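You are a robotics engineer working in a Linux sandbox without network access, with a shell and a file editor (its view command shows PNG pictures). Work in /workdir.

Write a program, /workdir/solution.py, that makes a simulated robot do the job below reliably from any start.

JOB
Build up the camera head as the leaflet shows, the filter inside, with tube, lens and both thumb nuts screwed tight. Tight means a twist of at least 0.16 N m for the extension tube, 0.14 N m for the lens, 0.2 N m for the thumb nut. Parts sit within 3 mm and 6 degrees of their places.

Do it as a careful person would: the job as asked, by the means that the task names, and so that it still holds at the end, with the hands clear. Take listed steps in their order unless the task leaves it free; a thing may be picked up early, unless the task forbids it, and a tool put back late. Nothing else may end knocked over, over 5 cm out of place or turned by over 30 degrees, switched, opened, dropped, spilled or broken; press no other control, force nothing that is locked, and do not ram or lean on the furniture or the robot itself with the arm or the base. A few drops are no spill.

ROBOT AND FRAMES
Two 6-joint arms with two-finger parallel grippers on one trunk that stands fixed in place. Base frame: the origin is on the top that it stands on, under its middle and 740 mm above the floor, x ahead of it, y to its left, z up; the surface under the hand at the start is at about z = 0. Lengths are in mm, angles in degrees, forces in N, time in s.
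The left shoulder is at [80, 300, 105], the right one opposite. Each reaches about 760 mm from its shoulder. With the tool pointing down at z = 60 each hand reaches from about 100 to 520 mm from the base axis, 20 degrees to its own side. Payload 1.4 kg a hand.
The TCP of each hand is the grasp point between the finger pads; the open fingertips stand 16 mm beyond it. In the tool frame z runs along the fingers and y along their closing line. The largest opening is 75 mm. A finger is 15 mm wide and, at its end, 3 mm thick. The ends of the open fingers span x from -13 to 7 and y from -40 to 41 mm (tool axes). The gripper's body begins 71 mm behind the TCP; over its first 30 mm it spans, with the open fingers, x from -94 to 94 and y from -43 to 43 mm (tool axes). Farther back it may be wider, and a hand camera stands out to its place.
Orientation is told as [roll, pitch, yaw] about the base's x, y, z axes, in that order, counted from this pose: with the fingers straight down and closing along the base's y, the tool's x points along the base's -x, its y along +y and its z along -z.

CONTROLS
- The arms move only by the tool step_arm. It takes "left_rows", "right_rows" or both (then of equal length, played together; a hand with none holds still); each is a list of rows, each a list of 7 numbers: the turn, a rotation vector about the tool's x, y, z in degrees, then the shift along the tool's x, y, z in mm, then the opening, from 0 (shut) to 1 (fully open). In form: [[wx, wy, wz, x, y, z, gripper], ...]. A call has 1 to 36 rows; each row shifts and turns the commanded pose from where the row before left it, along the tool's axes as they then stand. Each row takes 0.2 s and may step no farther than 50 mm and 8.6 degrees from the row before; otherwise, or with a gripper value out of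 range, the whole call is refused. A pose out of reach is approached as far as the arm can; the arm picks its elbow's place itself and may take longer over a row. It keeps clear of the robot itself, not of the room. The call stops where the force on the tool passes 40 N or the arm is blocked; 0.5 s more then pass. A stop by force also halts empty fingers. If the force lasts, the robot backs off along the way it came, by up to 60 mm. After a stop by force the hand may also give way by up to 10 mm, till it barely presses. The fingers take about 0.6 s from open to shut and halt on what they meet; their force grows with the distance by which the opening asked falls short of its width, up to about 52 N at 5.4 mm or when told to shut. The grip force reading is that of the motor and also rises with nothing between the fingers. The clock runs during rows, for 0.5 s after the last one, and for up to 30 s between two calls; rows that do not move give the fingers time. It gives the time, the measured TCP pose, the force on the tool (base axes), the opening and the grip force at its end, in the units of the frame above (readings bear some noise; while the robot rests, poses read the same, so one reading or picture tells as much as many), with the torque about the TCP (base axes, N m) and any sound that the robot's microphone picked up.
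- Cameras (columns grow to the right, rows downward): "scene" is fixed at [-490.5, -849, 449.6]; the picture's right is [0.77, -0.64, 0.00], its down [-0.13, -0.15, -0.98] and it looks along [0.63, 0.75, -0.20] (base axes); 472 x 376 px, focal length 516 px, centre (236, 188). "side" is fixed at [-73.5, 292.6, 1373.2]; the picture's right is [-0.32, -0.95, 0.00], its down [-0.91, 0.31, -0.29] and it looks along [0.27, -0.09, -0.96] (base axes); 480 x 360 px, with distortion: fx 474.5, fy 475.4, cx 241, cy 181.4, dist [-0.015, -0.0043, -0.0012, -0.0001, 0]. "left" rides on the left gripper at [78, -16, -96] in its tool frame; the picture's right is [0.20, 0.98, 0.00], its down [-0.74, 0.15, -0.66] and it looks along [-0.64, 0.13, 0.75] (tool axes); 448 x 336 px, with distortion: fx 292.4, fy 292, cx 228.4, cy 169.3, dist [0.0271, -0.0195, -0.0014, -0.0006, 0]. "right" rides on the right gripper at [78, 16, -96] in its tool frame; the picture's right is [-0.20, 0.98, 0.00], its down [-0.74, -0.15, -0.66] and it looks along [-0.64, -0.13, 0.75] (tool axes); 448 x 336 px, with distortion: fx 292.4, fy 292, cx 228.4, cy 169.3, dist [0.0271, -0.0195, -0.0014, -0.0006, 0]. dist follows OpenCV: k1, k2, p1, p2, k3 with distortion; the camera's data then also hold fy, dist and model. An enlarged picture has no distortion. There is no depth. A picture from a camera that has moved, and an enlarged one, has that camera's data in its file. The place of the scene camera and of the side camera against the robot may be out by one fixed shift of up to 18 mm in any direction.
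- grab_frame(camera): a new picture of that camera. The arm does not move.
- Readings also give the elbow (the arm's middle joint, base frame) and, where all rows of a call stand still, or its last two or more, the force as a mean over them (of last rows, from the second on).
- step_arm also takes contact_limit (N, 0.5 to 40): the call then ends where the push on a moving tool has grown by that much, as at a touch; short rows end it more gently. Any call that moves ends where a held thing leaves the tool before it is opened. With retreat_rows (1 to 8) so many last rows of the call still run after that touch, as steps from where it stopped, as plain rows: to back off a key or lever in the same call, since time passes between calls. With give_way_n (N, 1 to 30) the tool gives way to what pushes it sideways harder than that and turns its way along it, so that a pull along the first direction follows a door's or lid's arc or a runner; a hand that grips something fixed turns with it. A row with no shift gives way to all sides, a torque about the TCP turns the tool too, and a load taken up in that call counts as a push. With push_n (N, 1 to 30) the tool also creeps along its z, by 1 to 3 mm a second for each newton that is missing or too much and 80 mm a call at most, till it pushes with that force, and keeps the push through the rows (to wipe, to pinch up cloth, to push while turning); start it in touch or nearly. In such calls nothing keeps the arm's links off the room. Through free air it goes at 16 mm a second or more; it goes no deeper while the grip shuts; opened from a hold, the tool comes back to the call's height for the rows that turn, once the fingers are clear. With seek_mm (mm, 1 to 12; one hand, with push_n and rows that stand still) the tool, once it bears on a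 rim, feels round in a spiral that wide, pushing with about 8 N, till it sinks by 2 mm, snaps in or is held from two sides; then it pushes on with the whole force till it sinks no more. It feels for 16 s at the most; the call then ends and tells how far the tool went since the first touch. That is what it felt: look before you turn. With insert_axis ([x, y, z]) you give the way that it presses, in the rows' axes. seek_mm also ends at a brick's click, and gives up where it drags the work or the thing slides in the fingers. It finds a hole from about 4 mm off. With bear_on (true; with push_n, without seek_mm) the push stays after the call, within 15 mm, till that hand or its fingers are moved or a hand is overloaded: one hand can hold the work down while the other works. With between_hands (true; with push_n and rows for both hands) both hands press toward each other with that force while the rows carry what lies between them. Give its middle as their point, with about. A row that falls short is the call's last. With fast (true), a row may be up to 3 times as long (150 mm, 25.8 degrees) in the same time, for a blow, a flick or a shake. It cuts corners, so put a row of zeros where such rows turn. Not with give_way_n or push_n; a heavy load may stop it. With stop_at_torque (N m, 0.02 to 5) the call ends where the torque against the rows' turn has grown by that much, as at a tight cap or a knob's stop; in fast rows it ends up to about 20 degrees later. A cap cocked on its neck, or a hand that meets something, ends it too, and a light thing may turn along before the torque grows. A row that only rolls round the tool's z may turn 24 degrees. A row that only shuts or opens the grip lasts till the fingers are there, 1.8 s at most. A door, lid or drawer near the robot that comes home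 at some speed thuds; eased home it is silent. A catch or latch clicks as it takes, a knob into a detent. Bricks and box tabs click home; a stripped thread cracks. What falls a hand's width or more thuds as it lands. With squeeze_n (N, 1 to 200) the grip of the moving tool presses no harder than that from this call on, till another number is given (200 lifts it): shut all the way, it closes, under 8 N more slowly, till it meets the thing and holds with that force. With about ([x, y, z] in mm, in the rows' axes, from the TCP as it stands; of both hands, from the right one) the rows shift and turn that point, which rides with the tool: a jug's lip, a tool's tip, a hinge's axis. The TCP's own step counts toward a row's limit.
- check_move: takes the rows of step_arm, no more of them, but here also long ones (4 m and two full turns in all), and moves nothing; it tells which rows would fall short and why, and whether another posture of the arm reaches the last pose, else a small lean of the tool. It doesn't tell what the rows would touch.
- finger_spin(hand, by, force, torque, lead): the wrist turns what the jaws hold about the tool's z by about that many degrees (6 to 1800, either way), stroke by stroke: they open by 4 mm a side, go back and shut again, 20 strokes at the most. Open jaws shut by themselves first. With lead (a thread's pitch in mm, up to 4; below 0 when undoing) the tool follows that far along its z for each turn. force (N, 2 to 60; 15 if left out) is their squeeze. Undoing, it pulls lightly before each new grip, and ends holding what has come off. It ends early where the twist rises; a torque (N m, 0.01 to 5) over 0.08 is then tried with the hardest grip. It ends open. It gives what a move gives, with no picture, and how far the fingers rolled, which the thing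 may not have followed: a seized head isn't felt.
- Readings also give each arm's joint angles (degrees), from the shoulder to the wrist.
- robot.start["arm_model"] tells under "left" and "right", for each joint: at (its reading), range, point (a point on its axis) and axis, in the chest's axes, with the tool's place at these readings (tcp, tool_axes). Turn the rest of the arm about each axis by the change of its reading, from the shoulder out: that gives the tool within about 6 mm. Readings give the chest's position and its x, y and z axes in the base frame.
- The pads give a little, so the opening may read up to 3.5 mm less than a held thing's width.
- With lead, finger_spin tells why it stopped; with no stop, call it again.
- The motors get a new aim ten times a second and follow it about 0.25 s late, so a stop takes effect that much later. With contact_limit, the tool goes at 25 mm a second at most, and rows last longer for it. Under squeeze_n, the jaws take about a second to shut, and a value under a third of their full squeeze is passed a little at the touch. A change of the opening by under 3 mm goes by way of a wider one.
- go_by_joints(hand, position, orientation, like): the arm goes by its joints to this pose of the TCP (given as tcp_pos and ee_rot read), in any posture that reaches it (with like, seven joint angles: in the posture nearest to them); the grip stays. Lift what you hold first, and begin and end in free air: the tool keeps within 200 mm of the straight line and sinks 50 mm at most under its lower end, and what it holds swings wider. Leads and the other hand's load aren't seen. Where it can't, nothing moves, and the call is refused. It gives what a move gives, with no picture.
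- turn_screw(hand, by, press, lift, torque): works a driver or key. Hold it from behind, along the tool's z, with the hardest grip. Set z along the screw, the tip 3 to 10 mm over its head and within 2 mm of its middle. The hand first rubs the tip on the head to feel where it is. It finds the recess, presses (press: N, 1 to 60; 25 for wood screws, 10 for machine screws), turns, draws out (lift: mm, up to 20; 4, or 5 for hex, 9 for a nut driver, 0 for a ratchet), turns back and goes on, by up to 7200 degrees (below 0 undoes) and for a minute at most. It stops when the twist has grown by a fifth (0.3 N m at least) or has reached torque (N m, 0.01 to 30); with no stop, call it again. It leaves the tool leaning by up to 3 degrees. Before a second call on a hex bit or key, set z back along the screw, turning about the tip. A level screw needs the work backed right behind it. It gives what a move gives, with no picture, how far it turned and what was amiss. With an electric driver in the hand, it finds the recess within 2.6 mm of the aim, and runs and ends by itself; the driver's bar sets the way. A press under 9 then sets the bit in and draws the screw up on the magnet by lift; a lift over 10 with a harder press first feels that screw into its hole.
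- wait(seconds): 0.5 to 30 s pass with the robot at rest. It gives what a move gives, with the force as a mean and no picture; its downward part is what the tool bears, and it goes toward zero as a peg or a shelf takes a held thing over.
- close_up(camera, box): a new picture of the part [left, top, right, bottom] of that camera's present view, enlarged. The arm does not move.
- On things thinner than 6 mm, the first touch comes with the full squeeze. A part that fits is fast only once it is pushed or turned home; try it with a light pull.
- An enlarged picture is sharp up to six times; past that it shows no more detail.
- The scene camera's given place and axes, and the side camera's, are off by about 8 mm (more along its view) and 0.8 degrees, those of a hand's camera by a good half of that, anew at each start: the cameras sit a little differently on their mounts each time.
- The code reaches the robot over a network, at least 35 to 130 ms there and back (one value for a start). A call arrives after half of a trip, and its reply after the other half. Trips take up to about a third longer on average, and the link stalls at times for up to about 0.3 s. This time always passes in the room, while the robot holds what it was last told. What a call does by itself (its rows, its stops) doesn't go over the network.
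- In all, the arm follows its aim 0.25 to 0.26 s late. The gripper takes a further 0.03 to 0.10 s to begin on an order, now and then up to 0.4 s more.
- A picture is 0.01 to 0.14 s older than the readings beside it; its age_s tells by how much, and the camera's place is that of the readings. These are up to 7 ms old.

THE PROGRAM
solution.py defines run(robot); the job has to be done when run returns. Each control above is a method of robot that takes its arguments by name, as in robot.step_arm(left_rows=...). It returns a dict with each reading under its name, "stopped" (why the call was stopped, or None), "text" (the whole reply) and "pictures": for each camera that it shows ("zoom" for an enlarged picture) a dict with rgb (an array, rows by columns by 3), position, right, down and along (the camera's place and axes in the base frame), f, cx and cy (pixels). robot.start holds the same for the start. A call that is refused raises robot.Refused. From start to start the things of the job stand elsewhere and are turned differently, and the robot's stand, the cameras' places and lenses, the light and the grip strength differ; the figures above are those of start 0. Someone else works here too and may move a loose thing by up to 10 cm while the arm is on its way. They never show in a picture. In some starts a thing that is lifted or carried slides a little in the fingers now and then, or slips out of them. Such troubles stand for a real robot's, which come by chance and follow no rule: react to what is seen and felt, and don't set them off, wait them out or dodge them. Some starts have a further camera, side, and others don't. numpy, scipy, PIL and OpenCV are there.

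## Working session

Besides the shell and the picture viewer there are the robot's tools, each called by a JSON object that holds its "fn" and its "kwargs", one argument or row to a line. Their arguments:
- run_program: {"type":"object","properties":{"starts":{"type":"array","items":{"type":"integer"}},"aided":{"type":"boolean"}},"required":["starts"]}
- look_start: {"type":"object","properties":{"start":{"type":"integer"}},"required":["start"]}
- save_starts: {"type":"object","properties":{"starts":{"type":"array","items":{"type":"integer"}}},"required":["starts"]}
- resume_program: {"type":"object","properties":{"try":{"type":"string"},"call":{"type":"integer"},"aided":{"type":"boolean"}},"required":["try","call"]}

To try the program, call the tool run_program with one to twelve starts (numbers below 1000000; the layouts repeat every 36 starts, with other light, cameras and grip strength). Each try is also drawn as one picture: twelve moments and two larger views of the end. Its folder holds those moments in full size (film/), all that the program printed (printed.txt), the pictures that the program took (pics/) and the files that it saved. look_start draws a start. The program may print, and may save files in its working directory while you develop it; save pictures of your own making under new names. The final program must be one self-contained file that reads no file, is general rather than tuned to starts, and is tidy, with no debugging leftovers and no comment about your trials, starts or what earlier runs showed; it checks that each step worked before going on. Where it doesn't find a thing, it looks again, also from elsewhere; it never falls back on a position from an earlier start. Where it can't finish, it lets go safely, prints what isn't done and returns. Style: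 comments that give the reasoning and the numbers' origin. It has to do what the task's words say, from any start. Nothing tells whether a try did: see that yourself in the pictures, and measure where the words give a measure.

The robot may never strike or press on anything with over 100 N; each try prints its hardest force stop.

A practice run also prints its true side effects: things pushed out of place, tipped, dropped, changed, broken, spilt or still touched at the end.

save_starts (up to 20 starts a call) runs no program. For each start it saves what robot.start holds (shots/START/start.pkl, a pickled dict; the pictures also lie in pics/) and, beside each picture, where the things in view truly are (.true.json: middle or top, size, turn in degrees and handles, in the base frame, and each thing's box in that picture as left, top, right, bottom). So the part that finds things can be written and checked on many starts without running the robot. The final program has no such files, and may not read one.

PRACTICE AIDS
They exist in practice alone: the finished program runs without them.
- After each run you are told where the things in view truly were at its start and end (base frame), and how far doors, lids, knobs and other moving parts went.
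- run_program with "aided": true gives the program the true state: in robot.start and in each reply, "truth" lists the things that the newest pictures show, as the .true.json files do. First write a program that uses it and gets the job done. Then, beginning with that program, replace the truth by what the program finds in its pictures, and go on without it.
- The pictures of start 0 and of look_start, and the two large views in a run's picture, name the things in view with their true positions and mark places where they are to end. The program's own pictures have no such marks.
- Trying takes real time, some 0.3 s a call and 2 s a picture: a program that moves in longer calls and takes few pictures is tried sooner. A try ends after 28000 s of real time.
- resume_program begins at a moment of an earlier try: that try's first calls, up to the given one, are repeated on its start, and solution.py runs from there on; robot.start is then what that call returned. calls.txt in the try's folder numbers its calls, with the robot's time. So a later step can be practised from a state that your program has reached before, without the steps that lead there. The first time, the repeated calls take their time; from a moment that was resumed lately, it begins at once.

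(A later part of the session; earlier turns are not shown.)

{"fn": "run_program", "kwargs": {
  "starts": [1,4,5,16,3,8]
}}

```text
start 1: the program ran to its end; ended at 544 s after 288 calls; force stops 0; side effects: none; picture: runs/019_start1/film.png
truly, at the start (base frame, mm): red filter middle [508.0, -21.0, 5.0], turned 168.0 degrees; ring light middle [260.0, -314.0, 8.0], turned -34.0 degrees; spacer middle [377.0, -25.0, 28.0], turned 166.0 degrees; spacer middle [442.0, -117.0, 28.0], turned -48.0 degrees; extension tube middle [249.0, 158.0, 13.0], turned -174.0 degrees; lens middle [513.0, -249.0, 19.0], turned -73.0 degrees; thumb nut middle [303.0, -156.0, 8.0], turned -73.0 degrees; thumb nut middle [498.0, -432.0, 8.0], turned 169.0 degrees; light rest middle [331.0, -289.0, 6.0], turned -57.0 degrees; optics board middle [330.0, 112.0, 11.0], turned -78.0 degrees; leaflet middle [671.0, -200.0, 133.0], turned -87.0 degrees; box of nitrile gloves middle [690.0, 380.0, 33.0], turned -86.0 degrees
truly, at the end (base frame, mm): red filter middle [370.0, -150.0, 59.0], turned -128.0 degrees; ring light middle [260.0, -314.0, 8.0], turned -34.0 degrees; spacer middle [377.0, -25.0, 28.0], turned 166.0 degrees; spacer middle [442.0, -117.0, 28.0], turned -48.0 degrees; extension tube middle [370.0, -150.0, 65.0], turned 114.0 degrees; lens middle [513.0, -249.0, 19.0], turned -73.0 degrees; thumb nut middle [303.0, -156.0, 8.0], turned -73.0 degrees; thumb nut middle [498.0, -432.0, 8.0], turned 169.0 degrees; light rest middle [331.0, -289.0, 6.0], turned -57.0 degrees; optics board middle [330.0, 112.0, 11.0], turned -78.0 degrees; leaflet middle [671.0, -200.0, 133.0], turned -87.0 degrees
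no hand has room to turn the extension tube; trying again
Traceback (most recent call last):
  File "solution.py", line 1758, in run
    try: _run(_Rec(robot))
         ~~~~^^^^^^^^^^^^^
  File "solution.py", line 1677, in run
    job.build_in(left[0])
    ~~~~~~~~~~~~^^^^^^^^^
  File "solution.py", line 1656, in build_in
    screw(self.cell, part, seat)
    ~~~~~^^^^^^^^^^^^^^^^^^^^^^^
  File "solution.py", line 1546, in screw
    strip_test(hand, part, lambda s: tools(spins[half] + s, height))  #DEV
    ~~~~~~~~~~^^^^^^^^^^^^^^^^^^^^^^^^^^^^^^^^^^^^^^^^^^^^^^^^^^^^^^
  File "solution.py", line 1696, in strip_test
    raise SystemError('test over')
SystemError: test over

[288 544s] end real 708.71 cpu 36.08

start 4: the program ran to its end; ended at 462 s after 248 calls; force stops 0; side effects: none; picture: runs/019_start4/film.png
truly, at the start (base frame, mm): red filter middle [412.0, 111.0, 5.0], turned 2.0 degrees; ring light middle [267.0, -212.0, 8.0], turned -176.0 degrees; spacer middle [201.0, 26.0, 28.0], turned -71.0 degrees; spacer middle [442.0, -102.0, 28.0], turned 16.0 degrees; extension tube middle [189.0, -131.0, 9.0], turned -55.0 degrees; lens middle [230.0, -37.0, 19.0], turned -106.0 degrees; thumb nut middle [326.0, 2.0, 8.0], turned 114.0 degrees; thumb nut middle [291.0, -392.0, 8.0], turned -132.0 degrees; light rest middle [360.0, -320.0, 6.0], turned -90.0 degrees; optics board middle [320.0, 120.0, 11.0], turned -90.0 degrees; box of nitrile gloves middle [640.0, 430.0, 33.0], turned -86.0 degrees; leaflet middle [608.0, -24.0, 133.0], turned -84.0 degrees
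truly, at the end (base frame, mm): red filter middle [320.0, -100.0, 59.0], turned 1.0 degrees; ring light middle [267.0, -212.0, 8.0], turned -176.0 degrees; spacer middle [201.0, 26.0, 28.0], turned -71.0 degrees; spacer middle [442.0, -102.0, 28.0], turned 16.0 degrees; extension tube middle [320.0, -100.0, 65.0], turned 105.0 degrees; lens middle [230.0, -37.0, 19.0], turned -106.0 degrees; thumb nut middle [326.0, 2.0, 8.0], turned 114.0 degrees; thumb nut middle [291.0, -392.0, 8.0], turned -132.0 degrees; light rest middle [360.0, -320.0, 6.0], turned -90.0 degrees; optics board middle [320.0, 120.0, 11.0], turned -90.0 degrees; leaflet middle [608.0, -24.0, 133.0], turned -84.0 degrees
Traceback (most recent call last):
  File "solution.py", line 1758, in run
    try: _run(_Rec(robot))
         ~~~~^^^^^^^^^^^^^
  File "solution.py", line 1677, in run
    job.build_in(left[0])
    ~~~~~~~~~~~~^^^^^^^^^
  File "solution.py", line 1656, in build_in
    screw(self.cell, part, seat)
    ~~~~~^^^^^^^^^^^^^^^^^^^^^^^
  File "solution.py", line 1546, in screw
    strip_test(hand, part, lambda s: tools(spins[half] + s, height))  #DEV
    ~~~~~~~~~~^^^^^^^^^^^^^^^^^^^^^^^^^^^^^^^^^^^^^^^^^^^^^^^^^^^^^^
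  File "solution.py", line 1696, in strip_test
    raise SystemError('test over')
SystemError: test over

[248 462s] end real 610.50 cpu 33.31

start 5: the program ran to its end; ended at 993 s after 473 calls; force stops 0; side effects: none; picture: runs/019_start5/film.png
truly, at the start (base frame, mm): red filter middle [293.0, 124.0, 5.0], turned -54.0 degrees; ring light middle [484.0, -106.0, 8.0], turned 84.0 degrees; spacer middle [263.0, 186.0, 28.0], turned -68.0 degrees; spacer middle [280.0, -25.0, 28.0], turned -167.0 degrees; extension tube middle [479.0, 182.0, 13.0], turned -46.0 degrees; lens middle [211.0, 181.0, 19.0], turned -94.0 degrees; thumb nut middle [134.0, -96.0, 8.0], turned 77.0 degrees; thumb nut middle [221.0, -138.0, 8.0], turned -14.0 degrees; optics board middle [413.0, 193.0, 11.0], turned -102.0 degrees; light rest middle [410.0, -170.0, 6.0], turned -90.0 degrees; leaflet middle [647.0, -43.0, 133.0], turned -91.0 degrees; box of nitrile gloves middle [690.0, 580.0, 33.0], turned -86.0 degrees
truly, at the end (base frame, mm): red filter middle [370.0, 50.0, 59.0], turned -100.0 degrees; ring light middle [484.0, -106.0, 8.0], turned 84.0 degrees; spacer middle [263.0, 186.0, 28.0], turned -68.0 degrees; spacer middle [280.0, -25.0, 28.0], turned -167.0 degrees; extension tube middle [370.0, 50.0, 65.0], turned -57.0 degrees; lens middle [370.0, 50.0, 88.0], turned -7.0 degrees; thumb nut middle [134.0, -96.0, 8.0], turned 77.0 degrees; thumb nut middle [221.0, -138.0, 8.0], turned -14.0 degrees; optics board middle [413.0, 193.0, 11.0], turned -102.0 degrees; light rest middle [410.0, -170.0, 6.0], turned -90.0 degrees; leaflet middle [647.0, -43.0, 133.0], turned -91.0 degrees
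Traceback (most recent call last):
  File "solution.py", line 1758, in run
    try: _run(_Rec(robot))
         ~~~~^^^^^^^^^^^^^
  File "solution.py", line 1677, in run
    job.build_in(left[0])
    ~~~~~~~~~~~~^^^^^^^^^
  File "solution.py", line 1656, in build_in
    screw(self.cell, part, seat)
    ~~~~~^^^^^^^^^^^^^^^^^^^^^^^
  File "solution.py", line 1546, in screw
    strip_test(hand, part, lambda s: tools(spins[half] + s, height))  #DEV
    ~~~~~~~~~~^^^^^^^^^^^^^^^^^^^^^^^^^^^^^^^^^^^^^^^^^^^^^^^^^^^^^^
  File "solution.py", line 1696, in strip_test
    raise SystemError('test over')
SystemError: test over

[473 992s] end real 1060.24 cpu 50.29

start 16: the program ran to its end; ended at 648 s after 327 calls; force stops 0; side effects: none; picture: runs/019_start16/film.png
truly, at the start (base frame, mm): red filter middle [434.0, 202.0, 5.0], turned -138.0 degrees; ring light middle [384.0, -86.0, 16.0], turned 113.0 degrees; spacer middle [156.0, 134.0, 28.0], turned 49.0 degrees; spacer middle [430.0, 76.0, 28.0], turned -172.0 degrees; extension tube middle [256.0, 140.0, 9.0], turned -51.0 degrees; lens middle [441.0, 338.0, 16.0], turned -112.0 degrees; thumb nut middle [360.0, 188.0, 8.0], turned 70.0 degrees; thumb nut middle [158.0, -124.0, 8.0], turned 108.0 degrees; optics board middle [331.0, 346.0, 11.0], turned -113.0 degrees; light rest middle [403.0, -120.0, 6.0], turned -105.0 degrees; leaflet middle [605.0, 131.0, 133.0], turned -90.0 degrees; box of nitrile gloves middle [640.0, 630.0, 33.0], turned -86.0 degrees
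truly, at the end (base frame, mm): red filter middle [320.0, 100.0, 59.0], turned -119.0 degrees; ring light middle [384.0, -86.0, 16.0], turned 113.0 degrees; spacer middle [156.0, 134.0, 28.0], turned 49.0 degrees; spacer middle [430.0, 76.0, 28.0], turned -172.0 degrees; extension tube middle [320.0, 100.0, 65.0], turned -121.0 degrees; lens middle [320.0, 100.0, 88.0], turned -28.0 degrees; thumb nut middle [360.0, 188.0, 8.0], turned 70.0 degrees; thumb nut middle [158.0, -124.0, 8.0], turned 108.0 degrees; light rest middle [403.0, -120.0, 6.0], turned -105.0 degrees; leaflet middle [605.0, 131.0, 133.0], turned -90.0 degrees; optics board middle [331.0, 346.0, 11.0], turned -113.0 degrees
Traceback (most recent call last):
  File "solution.py", line 1758, in run
    try: _run(_Rec(robot))
         ~~~~^^^^^^^^^^^^^
  File "solution.py", line 1677, in run
    job.build_in(left[0])
    ~~~~~~~~~~~~^^^^^^^^^
  File "solution.py", line 1656, in build_in
    screw(self.cell, part, seat)
    ~~~~~^^^^^^^^^^^^^^^^^^^^^^^
  File "solution.py", line 1546, in screw
    strip_test(hand, part, lambda s: tools(spins[half] + s, height))  #DEV
    ~~~~~~~~~~^^^^^^^^^^^^^^^^^^^^^^^^^^^^^^^^^^^^^^^^^^^^^^^^^^^^^^
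  File "solution.py", line 1696, in strip_test
    raise SystemError('test over')
SystemError: test over

[327 648s] end real 774.85 cpu 43.19

start 3: the program ran to its end; ended at 1253 s after 580 calls; force stops 0; side effects: none; picture: runs/019_start3/film.png
truly, at the start (base frame, mm): red filter middle [256.0, 261.0, 5.0], turned 85.0 degrees; ring light middle [254.0, -67.0, 8.0], turned 0.0 degrees; spacer middle [434.0, 133.0, 28.0], turned -97.0 degrees; spacer middle [302.0, 72.0, 28.0], turned 104.0 degrees; extension tube middle [275.0, 8.0, 9.0], turned -65.0 degrees; lens middle [429.0, -72.0, 19.0], turned -118.0 degrees; thumb nut middle [295.0, -296.0, 8.0], turned 106.0 degrees; thumb nut middle [335.0, -178.0, 8.0], turned 172.0 degrees; optics board middle [370.0, 270.0, 11.0], turned -90.0 degrees; light rest middle [410.0, -170.0, 6.0], turned -90.0 degrees; leaflet middle [653.0, 66.0, 133.0], turned -81.0 degrees; box of nitrile gloves middle [690.0, 580.0, 33.0], turned -86.0 degrees
truly, at the end (base frame, mm): red filter middle [370.0, 50.0, 59.0], turned -84.0 degrees; ring light middle [370.0, 50.0, 116.0], turned -90.0 degrees; spacer middle [371.0, 106.0, 80.0], turned -122.0 degrees; spacer middle [370.0, -6.0, 80.0], turned 139.0 degrees; extension tube middle [370.0, 50.0, 65.0], turned -143.0 degrees; lens middle [370.0, 50.0, 88.0], turned -41.0 degrees; thumb nut middle [295.0, -296.0, 8.0], turned 106.0 degrees; thumb nut middle [370.0, -6.0, 125.0], turned -114.0 degrees; light rest middle [410.0, -170.0, 6.0], turned -90.0 degrees; leaflet middle [653.0, 66.0, 133.0], turned -81.0 degrees; optics board middle [370.0, 270.0, 11.0], turned -90.0 degrees
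Traceback (most recent call last):
  File "solution.py", line 1758, in run
    try: _run(_Rec(robot))
         ~~~~^^^^^^^^^^^^^
  File "solution.py", line 1677, in run
    job.build_in(left[0])
    ~~~~~~~~~~~~^^^^^^^^^
  File "solution.py", line 1656, in build_in
    screw(self.cell, part, seat)
    ~~~~~^^^^^^^^^^^^^^^^^^^^^^^
  File "solution.py", line 1546, in screw
    strip_test(hand, part, lambda s: tools(spins[half] + s, height))  #DEV
    ~~~~~~~~~~^^^^^^^^^^^^^^^^^^^^^^^^^^^^^^^^^^^^^^^^^^^^^^^^^^^^^^
  File "solution.py", line 1696, in strip_test
    raise SystemError('test over')
SystemError: test over

[580 1253s] end real 1419.63 cpu 61.82

start 8: the program ran to its end; ended at 1163 s after 522 calls; force stops 0; side effects: none; picture: runs/019_start8/film.png
truly, at the start (base frame, mm): red filter middle [339.0, 558.0, 5.0], turned -169.0 degrees; ring light middle [488.0, -61.0, 15.0], turned 110.0 degrees; spacer middle [420.0, 520.0, 28.0], turned -162.0 degrees; spacer middle [541.0, 215.0, 28.0], turned -53.0 degrees; extension tube middle [305.0, 233.0, 9.0], turned 57.0 degrees; lens middle [471.0, 186.0, 19.0], turned 3.0 degrees; thumb nut middle [224.0, -185.0, 8.0], turned -119.0 degrees; thumb nut middle [251.0, -135.0, 8.0], turned 45.0 degrees; optics board middle [370.0, 370.0, 11.0], turned -90.0 degrees; light rest middle [456.0, -49.0, 6.0], turned -123.0 degrees; leaflet middle [677.0, 183.0, 133.0], turned -90.0 degrees
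truly, at the end (base frame, mm): red filter middle [370.0, 150.0, 59.0], turned 67.0 degrees; ring light middle [370.0, 150.0, 116.0], turned 90.0 degrees; spacer middle [370.0, 206.0, 80.0], turned 178.0 degrees; spacer middle [370.0, 94.0, 80.0], turned -14.0 degrees; extension tube middle [370.0, 150.0, 65.0], turned 38.0 degrees; lens middle [370.0, 150.0, 88.0], turned 64.0 degrees; thumb nut middle [224.0, -185.0, 8.0], turned -119.0 degrees; thumb nut middle [370.0, 94.0, 125.0], turned 109.0 degrees; light rest middle [457.0, -49.0, 6.0], turned -123.0 degrees; optics board middle [370.0, 370.0, 11.0], turned -90.0 degrees; leaflet middle [677.0, 183.0, 133.0], turned -90.0 degrees
Traceback (most recent call last):
  File "solution.py", line 1758, in run
    try: _run(_Rec(robot))
         ~~~~^^^^^^^^^^^^^
  File "solution.py", line 1677, in run
    job.build_in(left[0])
    ~~~~~~~~~~~~^^^^^^^^^
  File "solution.py", line 1656, in build_in
    screw(self.cell, part, seat)
    ~~~~~^^^^^^^^^^^^^^^^^^^^^^^
  File "solution.py", line 1546, in screw
    strip_test(hand, part, lambda s: tools(spins[half] + s, height))  #DEV
    ~~~~~~~~~~^^^^^^^^^^^^^^^^^^^^^^^^^^^^^^^^^^^^^^^^^^^^^^^^^^^^^^
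  File "solution.py", line 1696, in strip_test
    raise SystemError('test over')
SystemError: test over

[522 1162s] end real 1368.52 cpu 52.52
```

```bash
cd /workdir && ls . src exp runs | head -120 && wc -l src/* && cat src/h_work.py
```

```text
.:
aq.py
ba.py
ba2.py
ba2a.py
ba3.py
bak_src_1
bases.pkl
build.py
cal1.pkl
cal_base.py
cal_fing.py
caldim.py
calls.py
calparts.py
dims.py
drift.py
dv.py
ed.py
exp
layouts.py
mont.py
nt
obs.pkl
obs012.pkl
off.py
pics
runs
see.py
shots
solution.py
src
start0
t1.py
t10.py
t11.py
t12.py
t13.py
t14.py
t15.py
t16.py
t17.py
t2.py
t20.py
t21.py
t22.py
t23.py
t24.py
t3.py
t4.py
t5.py
t6.py
t7.py
t8.py
t9.py
top.txt
v

exp:
a_kin_old.py
arm0.py
e1.py
e10.py
e11.py
e12.py
e2.py
e3.py
e4.py
e5.py
e6.py
e7.py
e8.py
e9.py
h_work_old.py
hook.py
none.py
ready.py
util.py

runs:
003_start0
004_start0
005_start0
005_start36
005_start72
006_start0
007_start1
008_start42
008_start43
008_start47
008_start52
008_start64
008_start66
009_start0
010_start0
010_start28
010_start7
011_start0
011_start28
011_start7
012_start12
012_start2
012_start9
013_start0
013_start2
013_start9
014_start0
014_start2
014_start9
015_start0
016_start2
017_start0
017_start2
017_start9
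018_start0
018_start2
018_start9
019_start1
019_start16
019_start3
  134 src/a_kin.py
  230 src/b_edges.py
   95 src/c_shapes.py
  109 src/d_belief.py
  258 src/e_hand.py
  377 src/f_see.py
  130 src/g_plan.py
  222 src/h_work.py
  135 src/i_job.py
 1690 total
from g_plan import *  #DEV


# ----------------------------------------------------------------------------
# Taking, carrying and fitting parts.
# ----------------------------------------------------------------------------
class Lost(Trouble):
    """A part is not where it was."""


def unspun(pose, like):
    """A round part's pose, turned about its own axis to be as near as can be to another."""
    return frame(turn_onto(like[:3, 2], pose[:3, 2]) @ like[:3, :3], pose[:3, 3])


def offset(part, seat, cell):
    """How far a part is from its seat, in the camera base's axes."""
    return (inv(cell.base.pose) @ part.pose)[:3, 3] - seat.pose[:3, 3]


def is_seated(part, seat, cell):
    """Whether a part is down in its place or, if it has a thread, on the start of that."""
    x, y, z = offset(part, seat, cell)
    return np.hypot(x, y) < 3 and z < seat.inside + 0.5 and angle_between(part.pose[:3, 2], UP) < 5


def take(part, plan):
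    hand, kind = plan.hand, part.kind

    def look(doubt):
        before = part.pose
        if not sight_part(hand, part, doubt):
            raise Lost(f"the {kind.name} is not where it was")
        if kind is not RING_LIGHT:
            part.pose = unspun(part.pose, before)
        if angle_between(part.pose[:3, 2], UP) < 3:
            part.pose = turned_about(part.pose, turn_onto(part.pose[:3, 2], UP), apply(part.pose @ plan.grip, PAD))
        return part.pose @ plan.grip

    hand.other.park()
    hand.opening = WIDEST
    hand.travel(hand.postures(shifted(part.pose @ plan.grip, HOVER * UP)))
    tool = look(15)
    above = apply(part.pose, kind.shape.corners)[:, 2].max() + 10 - apply(tool, PAD)[2]
    hand.opening = plan.opening
    hand.line(shifted(tool, above * UP), 2 * GENTLE)
    tool = look(4)
    hand.settle(shifted(tool, above * UP), PAD, 1.5, 2.5)
    hand.line(shifted(tool, UP), GENTLE)
    tool = look(3)
    hand.settle(tool, PAD, 0.8, 0.8)
    hand.set_jaws(0)
    if abs(hand.gap + 1 - kind.width) > 3.5:
        raise Trouble(f"the jaws did not shut squarely on the {kind.name}")
    hand.load, hand.origin = part, (hand.pose, lowest(part))
    hand.belief.restart("held", inv(plan.grip), [2, 2, 2, 1.5, 1.5, 1.5])
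    hand.line(shifted(tool, HOVER * UP), 2 * GENTLE)


def sight_load(hand):
    """Learns how the load sits in the fingers. Between flat pads it can only slide along them and tip about the closing line."""
    part, belief = hand.load, hand.belief
    for doubt in (3, 10):
        view = View(hand, apply(part.pose, part.shape.corners), doubt + 2)
        tipped = [hand.pose @ turned_about(belief.pose("held"), about(1, tip), PAD) for tip in (0, -doubt, doubt)]
        fit = view.measure(part, doubt, tipped)
        if convincing(view, part.kind, fit):
            held = belief.pose((hand.name, "mount")) @ fit.pose
            if part.kind is not RING_LIGHT:
                held = unspun(held, belief.pose("held"))
            note('held moved', difference(held, belief.pose("held")))  #DEV
            belief.restart("held", held, [0] * 6)
            hand.cell.refresh()
            return
    raise Trouble(f"the {part.kind.name} does not show in the fingers")


def put(part, plan):
    """Carries a held part to its seat, lowers it there and lets go."""
    hand, seat, cell, belief = plan.hand, plan.seat, plan.hand.cell, plan.hand.belief

    def tool_at(lift):
        held, goal = belief.pose("held"), cell.base.pose @ seat.pose
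        if part.kind is not RING_LIGHT:
            goal = unspun(goal, plan.end @ held)
        elif goal[:3, 0] @ (plan.end @ held)[:3, 0] < 0:
            goal = goal @ frame(about(2, 180))
        return shifted(goal, lift * UP) @ inv(held)

    def underside():
        return belief.pose("held")[:3, 3]

    def height():
        return offset(part, seat, cell)[2]

    def line_up():
        for _ in range(4):
            hand.settle(tool_at(seat.entry + 2.5), underside(), 0.4)
            sight_base(hand)
            sight_load(hand)
            note('OFFER', offset(part, seat, cell) - seat.entry * UP, 'askew', difference(tool_at(0), hand.pose)[:3])  #DEV
            if np.hypot(*offset(part, seat, cell)[:2]) < 0.7 and height() < seat.entry + 4:
                break

    def lower():
        """The arm gives by about 1 mm a newton, so short steps are gentle."""
        stalls = 0
        while stalls < (2 if height() > seat.rest + 0.8 else 1) and height() > seat.rest - 1.5:
            before = height()
            if seat.rest + 7 < before < seat.entry - 3:
                hand.line(tool_at(max(before - min(seat.entry - before + 4, 20), seat.rest + 2)), GENTLE)
            else:
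                hand.inch(underside(), -(4 + 1.5 * stalls) * UP, learning=0)
            stalls = 0 if height() < before - 0.5 else stalls + 1
            note('LOWER', offset(part, seat, cell), cell.last[hand.name + '_force'])  #DEV

    hand.travel(hand.postures(tool_at(seat.entry + 20)))
    if seat.entry:
        sight_base(hand)
    sight_load(hand)
    for radius in (3.5, 4.5, 5.5):
        hand.line(tool_at(seat.entry + 4), GENTLE)
        if seat.entry:
            line_up()
        checkpoint('offered ' + part.kind.name)  #DEV
        lower()
        if height() > seat.inside:
            hand.feel_round(underside(), radius, 6)
            note('FELT', offset(part, seat, cell))  #DEV
            lower()
        sight_load(hand)
        note('DOWN', offset(part, seat, cell), 'toward camera', (part.pose[:3, 3] - (cell.base.pose @ seat.pose)[:3, 3])[:2] @ unit(hand.pose[:2, 0]))  #DEV
        if height() < seat.inside:
            break
    else:
        raise Trouble(f"the {part.kind.name} does not go in")
    let_go(hand)


def lowest(part):
    return apply(part.pose, part.shape.corners)[:, 2].min()


def put_back(hand):
    """Sets the load down where it was taken."""
    tool, floor = hand.origin
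    height = hand.pose[2, 3]
    withdraw(hand, 10)
    if hand.pose[2, 3] > height + 3:   # else it has caught on its thread, and stays there
        withdraw(hand, STUD_TOP + 15 - lowest(hand.load))
        hand.travel(hand.postures(shifted(tool, HOVER * UP)))
        hand.line(shifted(tool, max(HOVER + floor - lowest(hand.load), 0) * UP), GENTLE)
    let_go(hand)


def let_go(hand):
    hand.play([hand.q])   # takes the push off
    part, hand.load = hand.load, None
    hand.set_jaws(part.kind.width + LOOSE)


def withdraw(hand, lift=HOVER):
    """Straight up, as far as the wrist allows."""
    path = hand.postures(np.array([shifted(hand.pose, z * UP) for z in np.arange(4, lift + 1, 4)]))
    path = path[np.cumprod(hand.margin(path) > 0) > 0]
    if len(path):
        hand.glide(path, 2 * GENTLE)


def screw(cell, part, seat):
    kind = part.kind
    (worth, lean, spins), hand = max(((plan_strokes(hand, part, seat), hand) for hand in cell.hands), key=lambda item: item[0][0])
    if not worth:
        raise Trouble(f"no hand has room to turn the {kind.name}")
    note('STROKES', hand.name, lean, spins[0], spins[-1])  #DEV

    def tools(spins, lift):
        return shifted(cell.base.pose @ seat.pose @ grip(kind.grip_height, spins, lean), np.multiply.outer(lift, UP))

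    def look():
        if not sight_part(hand, part, 3):
            note('not seen')  #DEV
        return offset(part, seat, cell)[2]

    half = len(spins) // 2
    hand.other.park()
    hand.opening = kind.width + LOOSE
    hand.travel(hand.postures(tools(spins[half], seat.rest + HOVER)))
    sight_base(hand)
    height = look()
    hand.line(tools(spins[half], height), 2 * GENTLE)
    sight_base(hand)
    def stroke(spins, squeeze, twist):
        """Goes back with open jaws, grips and turns through these spins. True if a twist of that much stopped it."""
        now = spins[0] + wrap(heading((inv(cell.base.pose) @ hand.pose)[:3, 1]) - 90 - spins[0] + 60) - 60
        hand.play(hand.postures(tools(np.linspace(now, spins[0], int(abs(spins[0] - now) / 7.5) + 2)[1:], height)), jaws_first=True)
        hand.opening, hand.squeeze = 0, squeeze
        reply = hand.play(hand.postures(tools(spins[1:], height - 0.5)), jaws_first=True, stop_at_torque=twist)
        note('STROKE', squeeze, twist, 'turned', wrap(spins[0] - heading((inv(cell.base.pose) @ hand.pose)[:3, 1]) + 90), 'tz', reply[hand.name + "_torque"][2], 'gap', hand.gap, reply[hand.name + '_grip_force'], 'pad', apply(inv(cell.base.pose @ seat.pose) @ hand.pose, PAD) - (height + kind.grip_height) * UP)  #DEV
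        hand.opening, hand.squeeze = kind.width + LOOSE, FIRM
        return bool(reply["stopped"])

    for count in range(40):
        stopped = stroke(spins, 4e3 * seat.twist / kind.width, 0.08)
        if stopped or count % 2:
            hand.set_jaws(hand.opening)
            height = look()
            note('HEIGHT', offset(part, seat, cell))  #DEV
        if stopped:
            hand.synchronise()
            if height < 1.2:
                checkpoint('snug ' + kind.name)  #DEV
                good = 0
                for _ in range(2):
                    good += stroke(spins[half] + np.linspace(10, -10, 34), 50, 1.5 * seat.twist)
                    hand.set_jaws(hand.opening)
                    hand.synchronise()
                if good == 2:
                    break
    strip_test(hand, part, lambda s: tools(spins[half] + s, height))  #DEV
    checkpoint('tight ' + kind.name)  #DEV
    withdraw(hand)
```

```bash
cd /workdir && cat exp/e12.py exp/none.py exp/hook.py build.py nt; cat src/i_job.py
```

```text
def strip_test(hand,part,tools):
    cell=hand.cell;k=int(abs(cell.robot.start['left_tcp_pos'][0]*10+cell.robot.start['right_tcp_pos'][1]*10))%3
    note('STRIP choice',k)
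    if part.kind is not (EXTENSION_TUBE,CAMERA_LENS,THUMB_NUT)[k]: return
    n=hand.name
    hand.play(hand.postures(tools(np.linspace(4,8,3))));hand.set_jaws(0,200);q0=hand.pose
    base=hand.aim;P=apply(forward(n,hand.q),PAD);axis=forward(n,hand.q)[:3,:3]@hand.pose[2,:3]
    for a in (0,0.5,1,1.5,2,2.5,3,3.5,4,5,6,7,8,9,10,12,14,16,18,21,24):
        r=hand.send([turned_about(base,turn(-a*axis),P)]*3)
        note('STRIP',a,'turned',-difference(hand.pose,q0)[2],'T',r[n+'_torque'],'gap',hand.gap,r[n+'_grip_force'])
    hand.set_jaws(part.kind.width+7);hand.synchronise();withdraw(hand)
    raise SystemError('test over')

# ---- development hook: records calls, fits and notes
import pickle as _pickle, time as _time, traceback as _tb
np.set_printoptions(precision=2,suppress=True,linewidth=200)
_LOG=[];_TXT=[];_N=[0];_CLOCK=[0];_CELL=[]
def _shape_name(s):
    return next((k for k,v in globals().items() if v is s and k.isupper()),'fingers')
def note(*a):
    _TXT.append(f'[{_N[0]} {_CLOCK[0]:.0f}s] '+' '.join(f'{x:.2f}' if isinstance(x,(float,np.floating)) else str(x) for x in a))
class _Rec:
    def __init__(s,robot): s._r=robot; s.start=robot.start; s.Refused=robot.Refused
    def __getattr__(s,name):
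        def f(**k):
            try: r=getattr(s._r,name)(**k)
            except s.Refused as e: note('REFUSED',name,e); raise
            _N[0]+=1;_CLOCK[0]=r.get('clock',_CLOCK[0])
            d={a:b for a,b in r.items() if a!='pictures'}
            d['pictures']={c:{a:b for a,b in p.items() if a!='rgb'}|{'jpg':cv2.imencode('.jpg',np.asarray(p['rgb'])[...,::-1],[cv2.IMWRITE_JPEG_QUALITY,97,cv2.IMWRITE_JPEG_SAMPLING_FACTOR,cv2.IMWRITE_JPEG_SAMPLING_FACTOR_444])[1]} for c,p in r.get('pictures',{}).items()}
            _LOG.append(dict(n=_N[0],call=name,args=k,reply=d))
            if r.get('stopped'): note('STOPPED',r['stopped'])
            for line in r.get('text','').splitlines():
                if any(w in line.lower() for w in ('sound','heard','thud','crack','click','out of reach')): note('SOUND',line[:200])
            return r
        return f
def _wrap(cls,name,after):
    old=getattr(cls,name)
    def f(self,*a,**k):
        r=old(self,*a,**k); after(self,r,*a,**k); return r
    setattr(cls,name,f)
def _state(cell):
    b=cell.belief
    return dict(x=b.x.copy(),nominal=dict(b.nominal),things=[(_shape_name(t.shape),t.pose,t.kind and t.kind.name,t.on_base) for t in cell.things],hands=[(h.q,h.gap,h.aim,h.opening,cell.things.index(h.load) if h.load else None) for h in cell.hands])
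def _view(self,r,*a,**k):
    self.n=_N[0]; _LOG[-1].update(camera=self.camera,state=_state(self.hand.cell),fits=[]); self.entry=_LOG[-1]
def _measure(self,fit,thing,*a,**k):
    P=self.camera@fit.pose
    self.entry['fits'].append((_shape_name(thing.shape),fit.pose,fit.score,fit.count,fit.information))
    note('   fit',self.n,self.hand.name,_shape_name(thing.shape),fit.score,fit.count,'at',P[:3,3].round(1),'tilt',angle_between(P[:3,2],UP),'moved',(P[:3,3]-thing.pose[:3,3]).round(1))
_wrap(View,'__init__',_view);_wrap(View,'measure',_measure)
_wrap(Belief,'learn',lambda s,r,*a,**k: _TXT.__setitem__(-1,_TXT[-1]+f' | learn {r} chi {s.last_surprise:.0f}') if _TXT else None)
_wrap(Cell,'__init__',lambda s,r,*a: _CELL.append(s))
def checkpoint(name):
    c=_CELL[-1]; _LOG.append(dict(n=_N[0],call='checkpoint',name=name,state=_state(c)|dict(cov=c.belief.covariance.copy()))); note('CHECKPOINT',name)
def restore(robot,state):
    cell=Cell(robot);b=cell.belief;b.x=state['x'].copy();b.nominal=dict(state['nominal'])
    if 'cov' in state: b.covariance=state['cov'].copy()
    kinds={k.name:k for k in globals().values() if isinstance(k,Kind)}
    cell.things=[]
    for name,pose,kind,on in state['things']:
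        t=Thing(globals().get(name,POLE),pose,kinds.get(kind));t.on_base=on;cell.things.append(t)
        if name=='BASE': cell.base=t
    for h,(q,gap,aim,op,load) in zip(cell.hands,state['hands']):
        h.q,h.gap,h.aim,h.opening,h.load=q,gap,aim,op,(cell.things[load] if load is not None else None)
    return cell
def resume(robot,run,name):
    e=[e for e in _pickle.load(open(f'/workdir/runs/{run}/log.pkl','rb')) if e['call']=='checkpoint' and e['name']==name][-1]
    _N[0]=e['n'];return restore(robot,e['state'])
_run=run
def run(robot):
    t=_time.time();c=_time.process_time();note('begin')
    try: _run(_Rec(robot))
    except Exception: note(_tb.format_exc()); print(_tb.format_exc()[-900:])
    note('end real',_time.time()-t,'cpu',_time.process_time()-c); print(_TXT[-1])
    _pickle.dump(_LOG,open('log.pkl','wb')); open('notes.txt','w').write('\n'.join(_TXT)+'\n')
"""build.py [exp/file.py]  -> solution.py ; without an argument builds the final program"""
import sys,glob,re
dev=sys.argv[1:]
imports=[];body=[]
for f in sorted(glob.glob('/workdir/src/[a-z]_*.py')):
    part=[]
    for line in open(f):
        if re.match(r'from [a-z]_\w+ import \*',line): continue
        if line.rstrip().endswith('#DEV') and not dev: continue
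        if re.match(r'(from \S+ )?import ',line): imports.append(line); continue
        part.append(line)
    body.append(''.join(part).strip('\n')+'\n')
froms={};plain=set()
for l in imports:
    m=re.match(r'from (\S+) import (.*)',l)
    if m: froms.setdefault(m[1],set()).update(x.strip() for x in m[2].split(','))
    else: plain.add(l)
F=lambda ms:''.join(f"from {m} import {', '.join(sorted(froms[m]))}\n" for m in sorted(ms))
head=F(m for m in froms if not m.startswith('scipy'))+'\n'+''.join(sorted(plain))+F(m for m in froms if m.startswith('scipy'))
try: doc=open('/workdir/src/header.txt').read()
except FileNotFoundError: doc=''
text=doc+head+'\n'+'\n\n'.join(body)
if dev: text+=''.join('\n\n'+open(f).read() for f in dev+['/workdir/exp/hook.py'])
open('/workdir/solution.py','w').write(text)
compile(text,'solution.py','exec');print(len(text.splitlines()),'lines')
#!/bin/bash
# nt run pattern count : notes from the first match on, shortened
grep -m1 -A${3:-60} -E "$2" /workdir/runs/$1/notes.txt | sed -E 's/^\[([0-9]+) [0-9]+s\] */\1 /; s/fit [0-9]+ (l|r)[a-z]+ /\1 /; s/ +/ /g; s/\[ /[/g; s/ \]/]/g; s/\| learn True chi/c/; s/\| learn False chi/REFUSED c/; s/np.float64//g' | cut -c1-${4:-170}
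from h_work import *  #DEV


# ----------------------------------------------------------------------------
# The job.
# ----------------------------------------------------------------------------
def seat_at(kind, x, entry, inside, rest, z, twist=0.0):
    return Seat(kind, frame(p=(x, 0, z)), entry - z, inside - z, rest - z, twist)


# The leaflet's steps in their order. The heights are those of a part's underside over the bench,
# as Seat explains them; the twists are the ones that the job asks for.
STEPS = [seat_at(RED_FILTER, 0, MOUNT_TOP, 60.4, 58.3, 54.6),
         seat_at(EXTENSION_TUBE, 0, MOUNT_TOP, 59.8, 58.0, 56.3, 0.16),
         seat_at(CAMERA_LENS, 0, 73.3, 71.8, 70.8, 68.8, 0.14),
         *(seat_at(ORANGE_SPACER, x, STUD_TOP, 55.0, 51.5, 51.5) for x in (-STUD_X, STUD_X)),
         seat_at(RING_LIGHT, 0, STUD_TOP, 110.0, 107.6, 107.6),
         *(seat_at(THUMB_NUT, x, STUD_TOP, 126.5, 123.8, 117.6, 0.2) for x in (-STUD_X, STUD_X))]
# Changes to the perch, for looking at the bench from elsewhere.
OTHER_PERCHES = np.array([(0, 0, 0, 0, 0, 0), (12, 22, -18, 2, 0, -40), (-12, 8, -12, -8, 0, -150)])


class Job:
    def __init__(self, robot):
        self.cell = Cell(robot)
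        self.survey = Survey(self.cell)

    def get_ready(self):
        cell, survey = self.cell, self.survey
        for hand in cell.hands:
            hand.glide([hand.q + (0, -3, -16, 6, 0, 0)], CARRYING)   # straight up: a stud may stand between the fingers
            hand.synchronise()
            hand.glide([np.r_[hand.q[0], -20, 80, 84, 90, 0], PERCH], BRISK)
            sight_fingers(hand)
        for perch in OTHER_PERCHES:
            survey.sweep(perch)
            if survey.find_base():
                break
        else:
            raise Trouble("the camera base is nowhere to be seen")
        for hand in cell.hands:
            survey.calibrate(hand)
        survey.map_bench()
        checkpoint('mapped')  #DEV
        # All parts are found first, so that the hands can keep clear of them. The large and gaudy go before the black.
        for kind in (RING_LIGHT, EXTENSION_TUBE, ORANGE_SPACER, ORANGE_SPACER, RED_FILTER, CAMERA_LENS, THUMB_NUT, THUMB_NUT):
            self.find(kind)
        self.park()
        for t in cell.things[3:]: note('THING', _shape_name(t.shape), t.middle, heading(t.pose[:3, 0]), angle_between(t.pose[:3, 2], UP))  #DEV
        checkpoint('found')  #DEV

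    def park(self):
        for hand in sorted(self.cell.hands, key=lambda hand: -hand.pose[2, 3]):
            hand.park()

    def find(self, kind):
        """One more loose part of that kind: from the pictures there are, then from new ones."""
        part = self.survey.find(kind)
        for perch in OTHER_PERCHES:
            if part is None:
                self.park()
                self.survey.sweep(perch)
                part = self.survey.find(kind)
        return part

    def choose(self, seat):
        """The loose part that is nearest to a seat."""
        place = (self.cell.base.pose @ seat.pose)[:3, 3]
        loose = [thing for thing in self.cell.things if thing.kind is seat.kind and thing.on_base is None]
        part = min(loose, key=lambda thing: np.linalg.norm(thing.middle - place), default=None) or self.find(seat.kind)
        if part is None:
            raise Trouble(f"the {seat.kind.name} is nowhere to be seen")
        return part

    def bring(self, part, seat):
        for _ in range(4):
            if is_seated(part, seat, self.cell):
                return
            self.park()
            plan = plan_next(self.cell, part, seat)
            note('PLAN', seat.kind.name, plan.hand.name, plan.seat is seat, 'lean', 180 - angle_between(plan.grip[:3, 2], UP), plan.hand.postures(part.pose @ plan.grip).round(), plan.hand.postures(plan.end).round())  #DEV
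            take(part, plan)
            put(part, plan)
            if not sight_part(plan.hand, part, 8):
                raise Lost(f"the {part.kind.name} did not stay where it was put")
            note('PUT', offset(part, plan.seat, self.cell), angle_between(part.pose[:3, 2], UP))  #DEV
            withdraw(plan.hand, max(HOVER, plan.seat.entry - 15))
        raise Trouble(f"the {part.kind.name} does not get to its place")

    def recover(self):
        """Puts back what is held and takes both hands away."""
        for hand in self.cell.hands:
            if hand.load and hand.gap > hand.load.kind.width / 3:
                put_back(hand)
            hand.load = None
            if abs(hand.q - PERCH).max() > 3:
                hand.set_jaws(hand.gap + LOOSE if hand.opening < hand.gap - 1 else hand.gap)
                withdraw(hand)
        self.park()

    def build_in(self, seat):
        part = None
        for tries_left in range(6, -1, -1):
            try:
                part = part or self.choose(seat)
                self.bring(part, seat)
                checkpoint(f'set {STEPS.index(seat)}')  #DEV
                if seat.twist:
                    screw(self.cell, part, seat)
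                part.on_base = seat.pose
                self.cell.refresh()
                checkpoint(f'done {STEPS.index(seat)}')  #DEV
                return
            except Trouble as trouble:
                note('TROUBLE', trouble)  #DEV
                if not tries_left:
                    raise
                print(f"{trouble}; trying again")
                self.recover()
                if part and not self.survey.confirm(part):
                    self.cell.things.remove(part)
                    part, self.survey.views = None, []


def run(robot):
    job, left = Job(robot), list(STEPS)
    try:
        job.get_ready()
        while left:
            job.build_in(left[0])
            left.pop(0)
        job.park()
    except Trouble as trouble:
        print(f"Stopped: {trouble}. Not built in: {', '.join(seat.kind.name for seat in left) or 'nothing'}.")
        job.recover()
```

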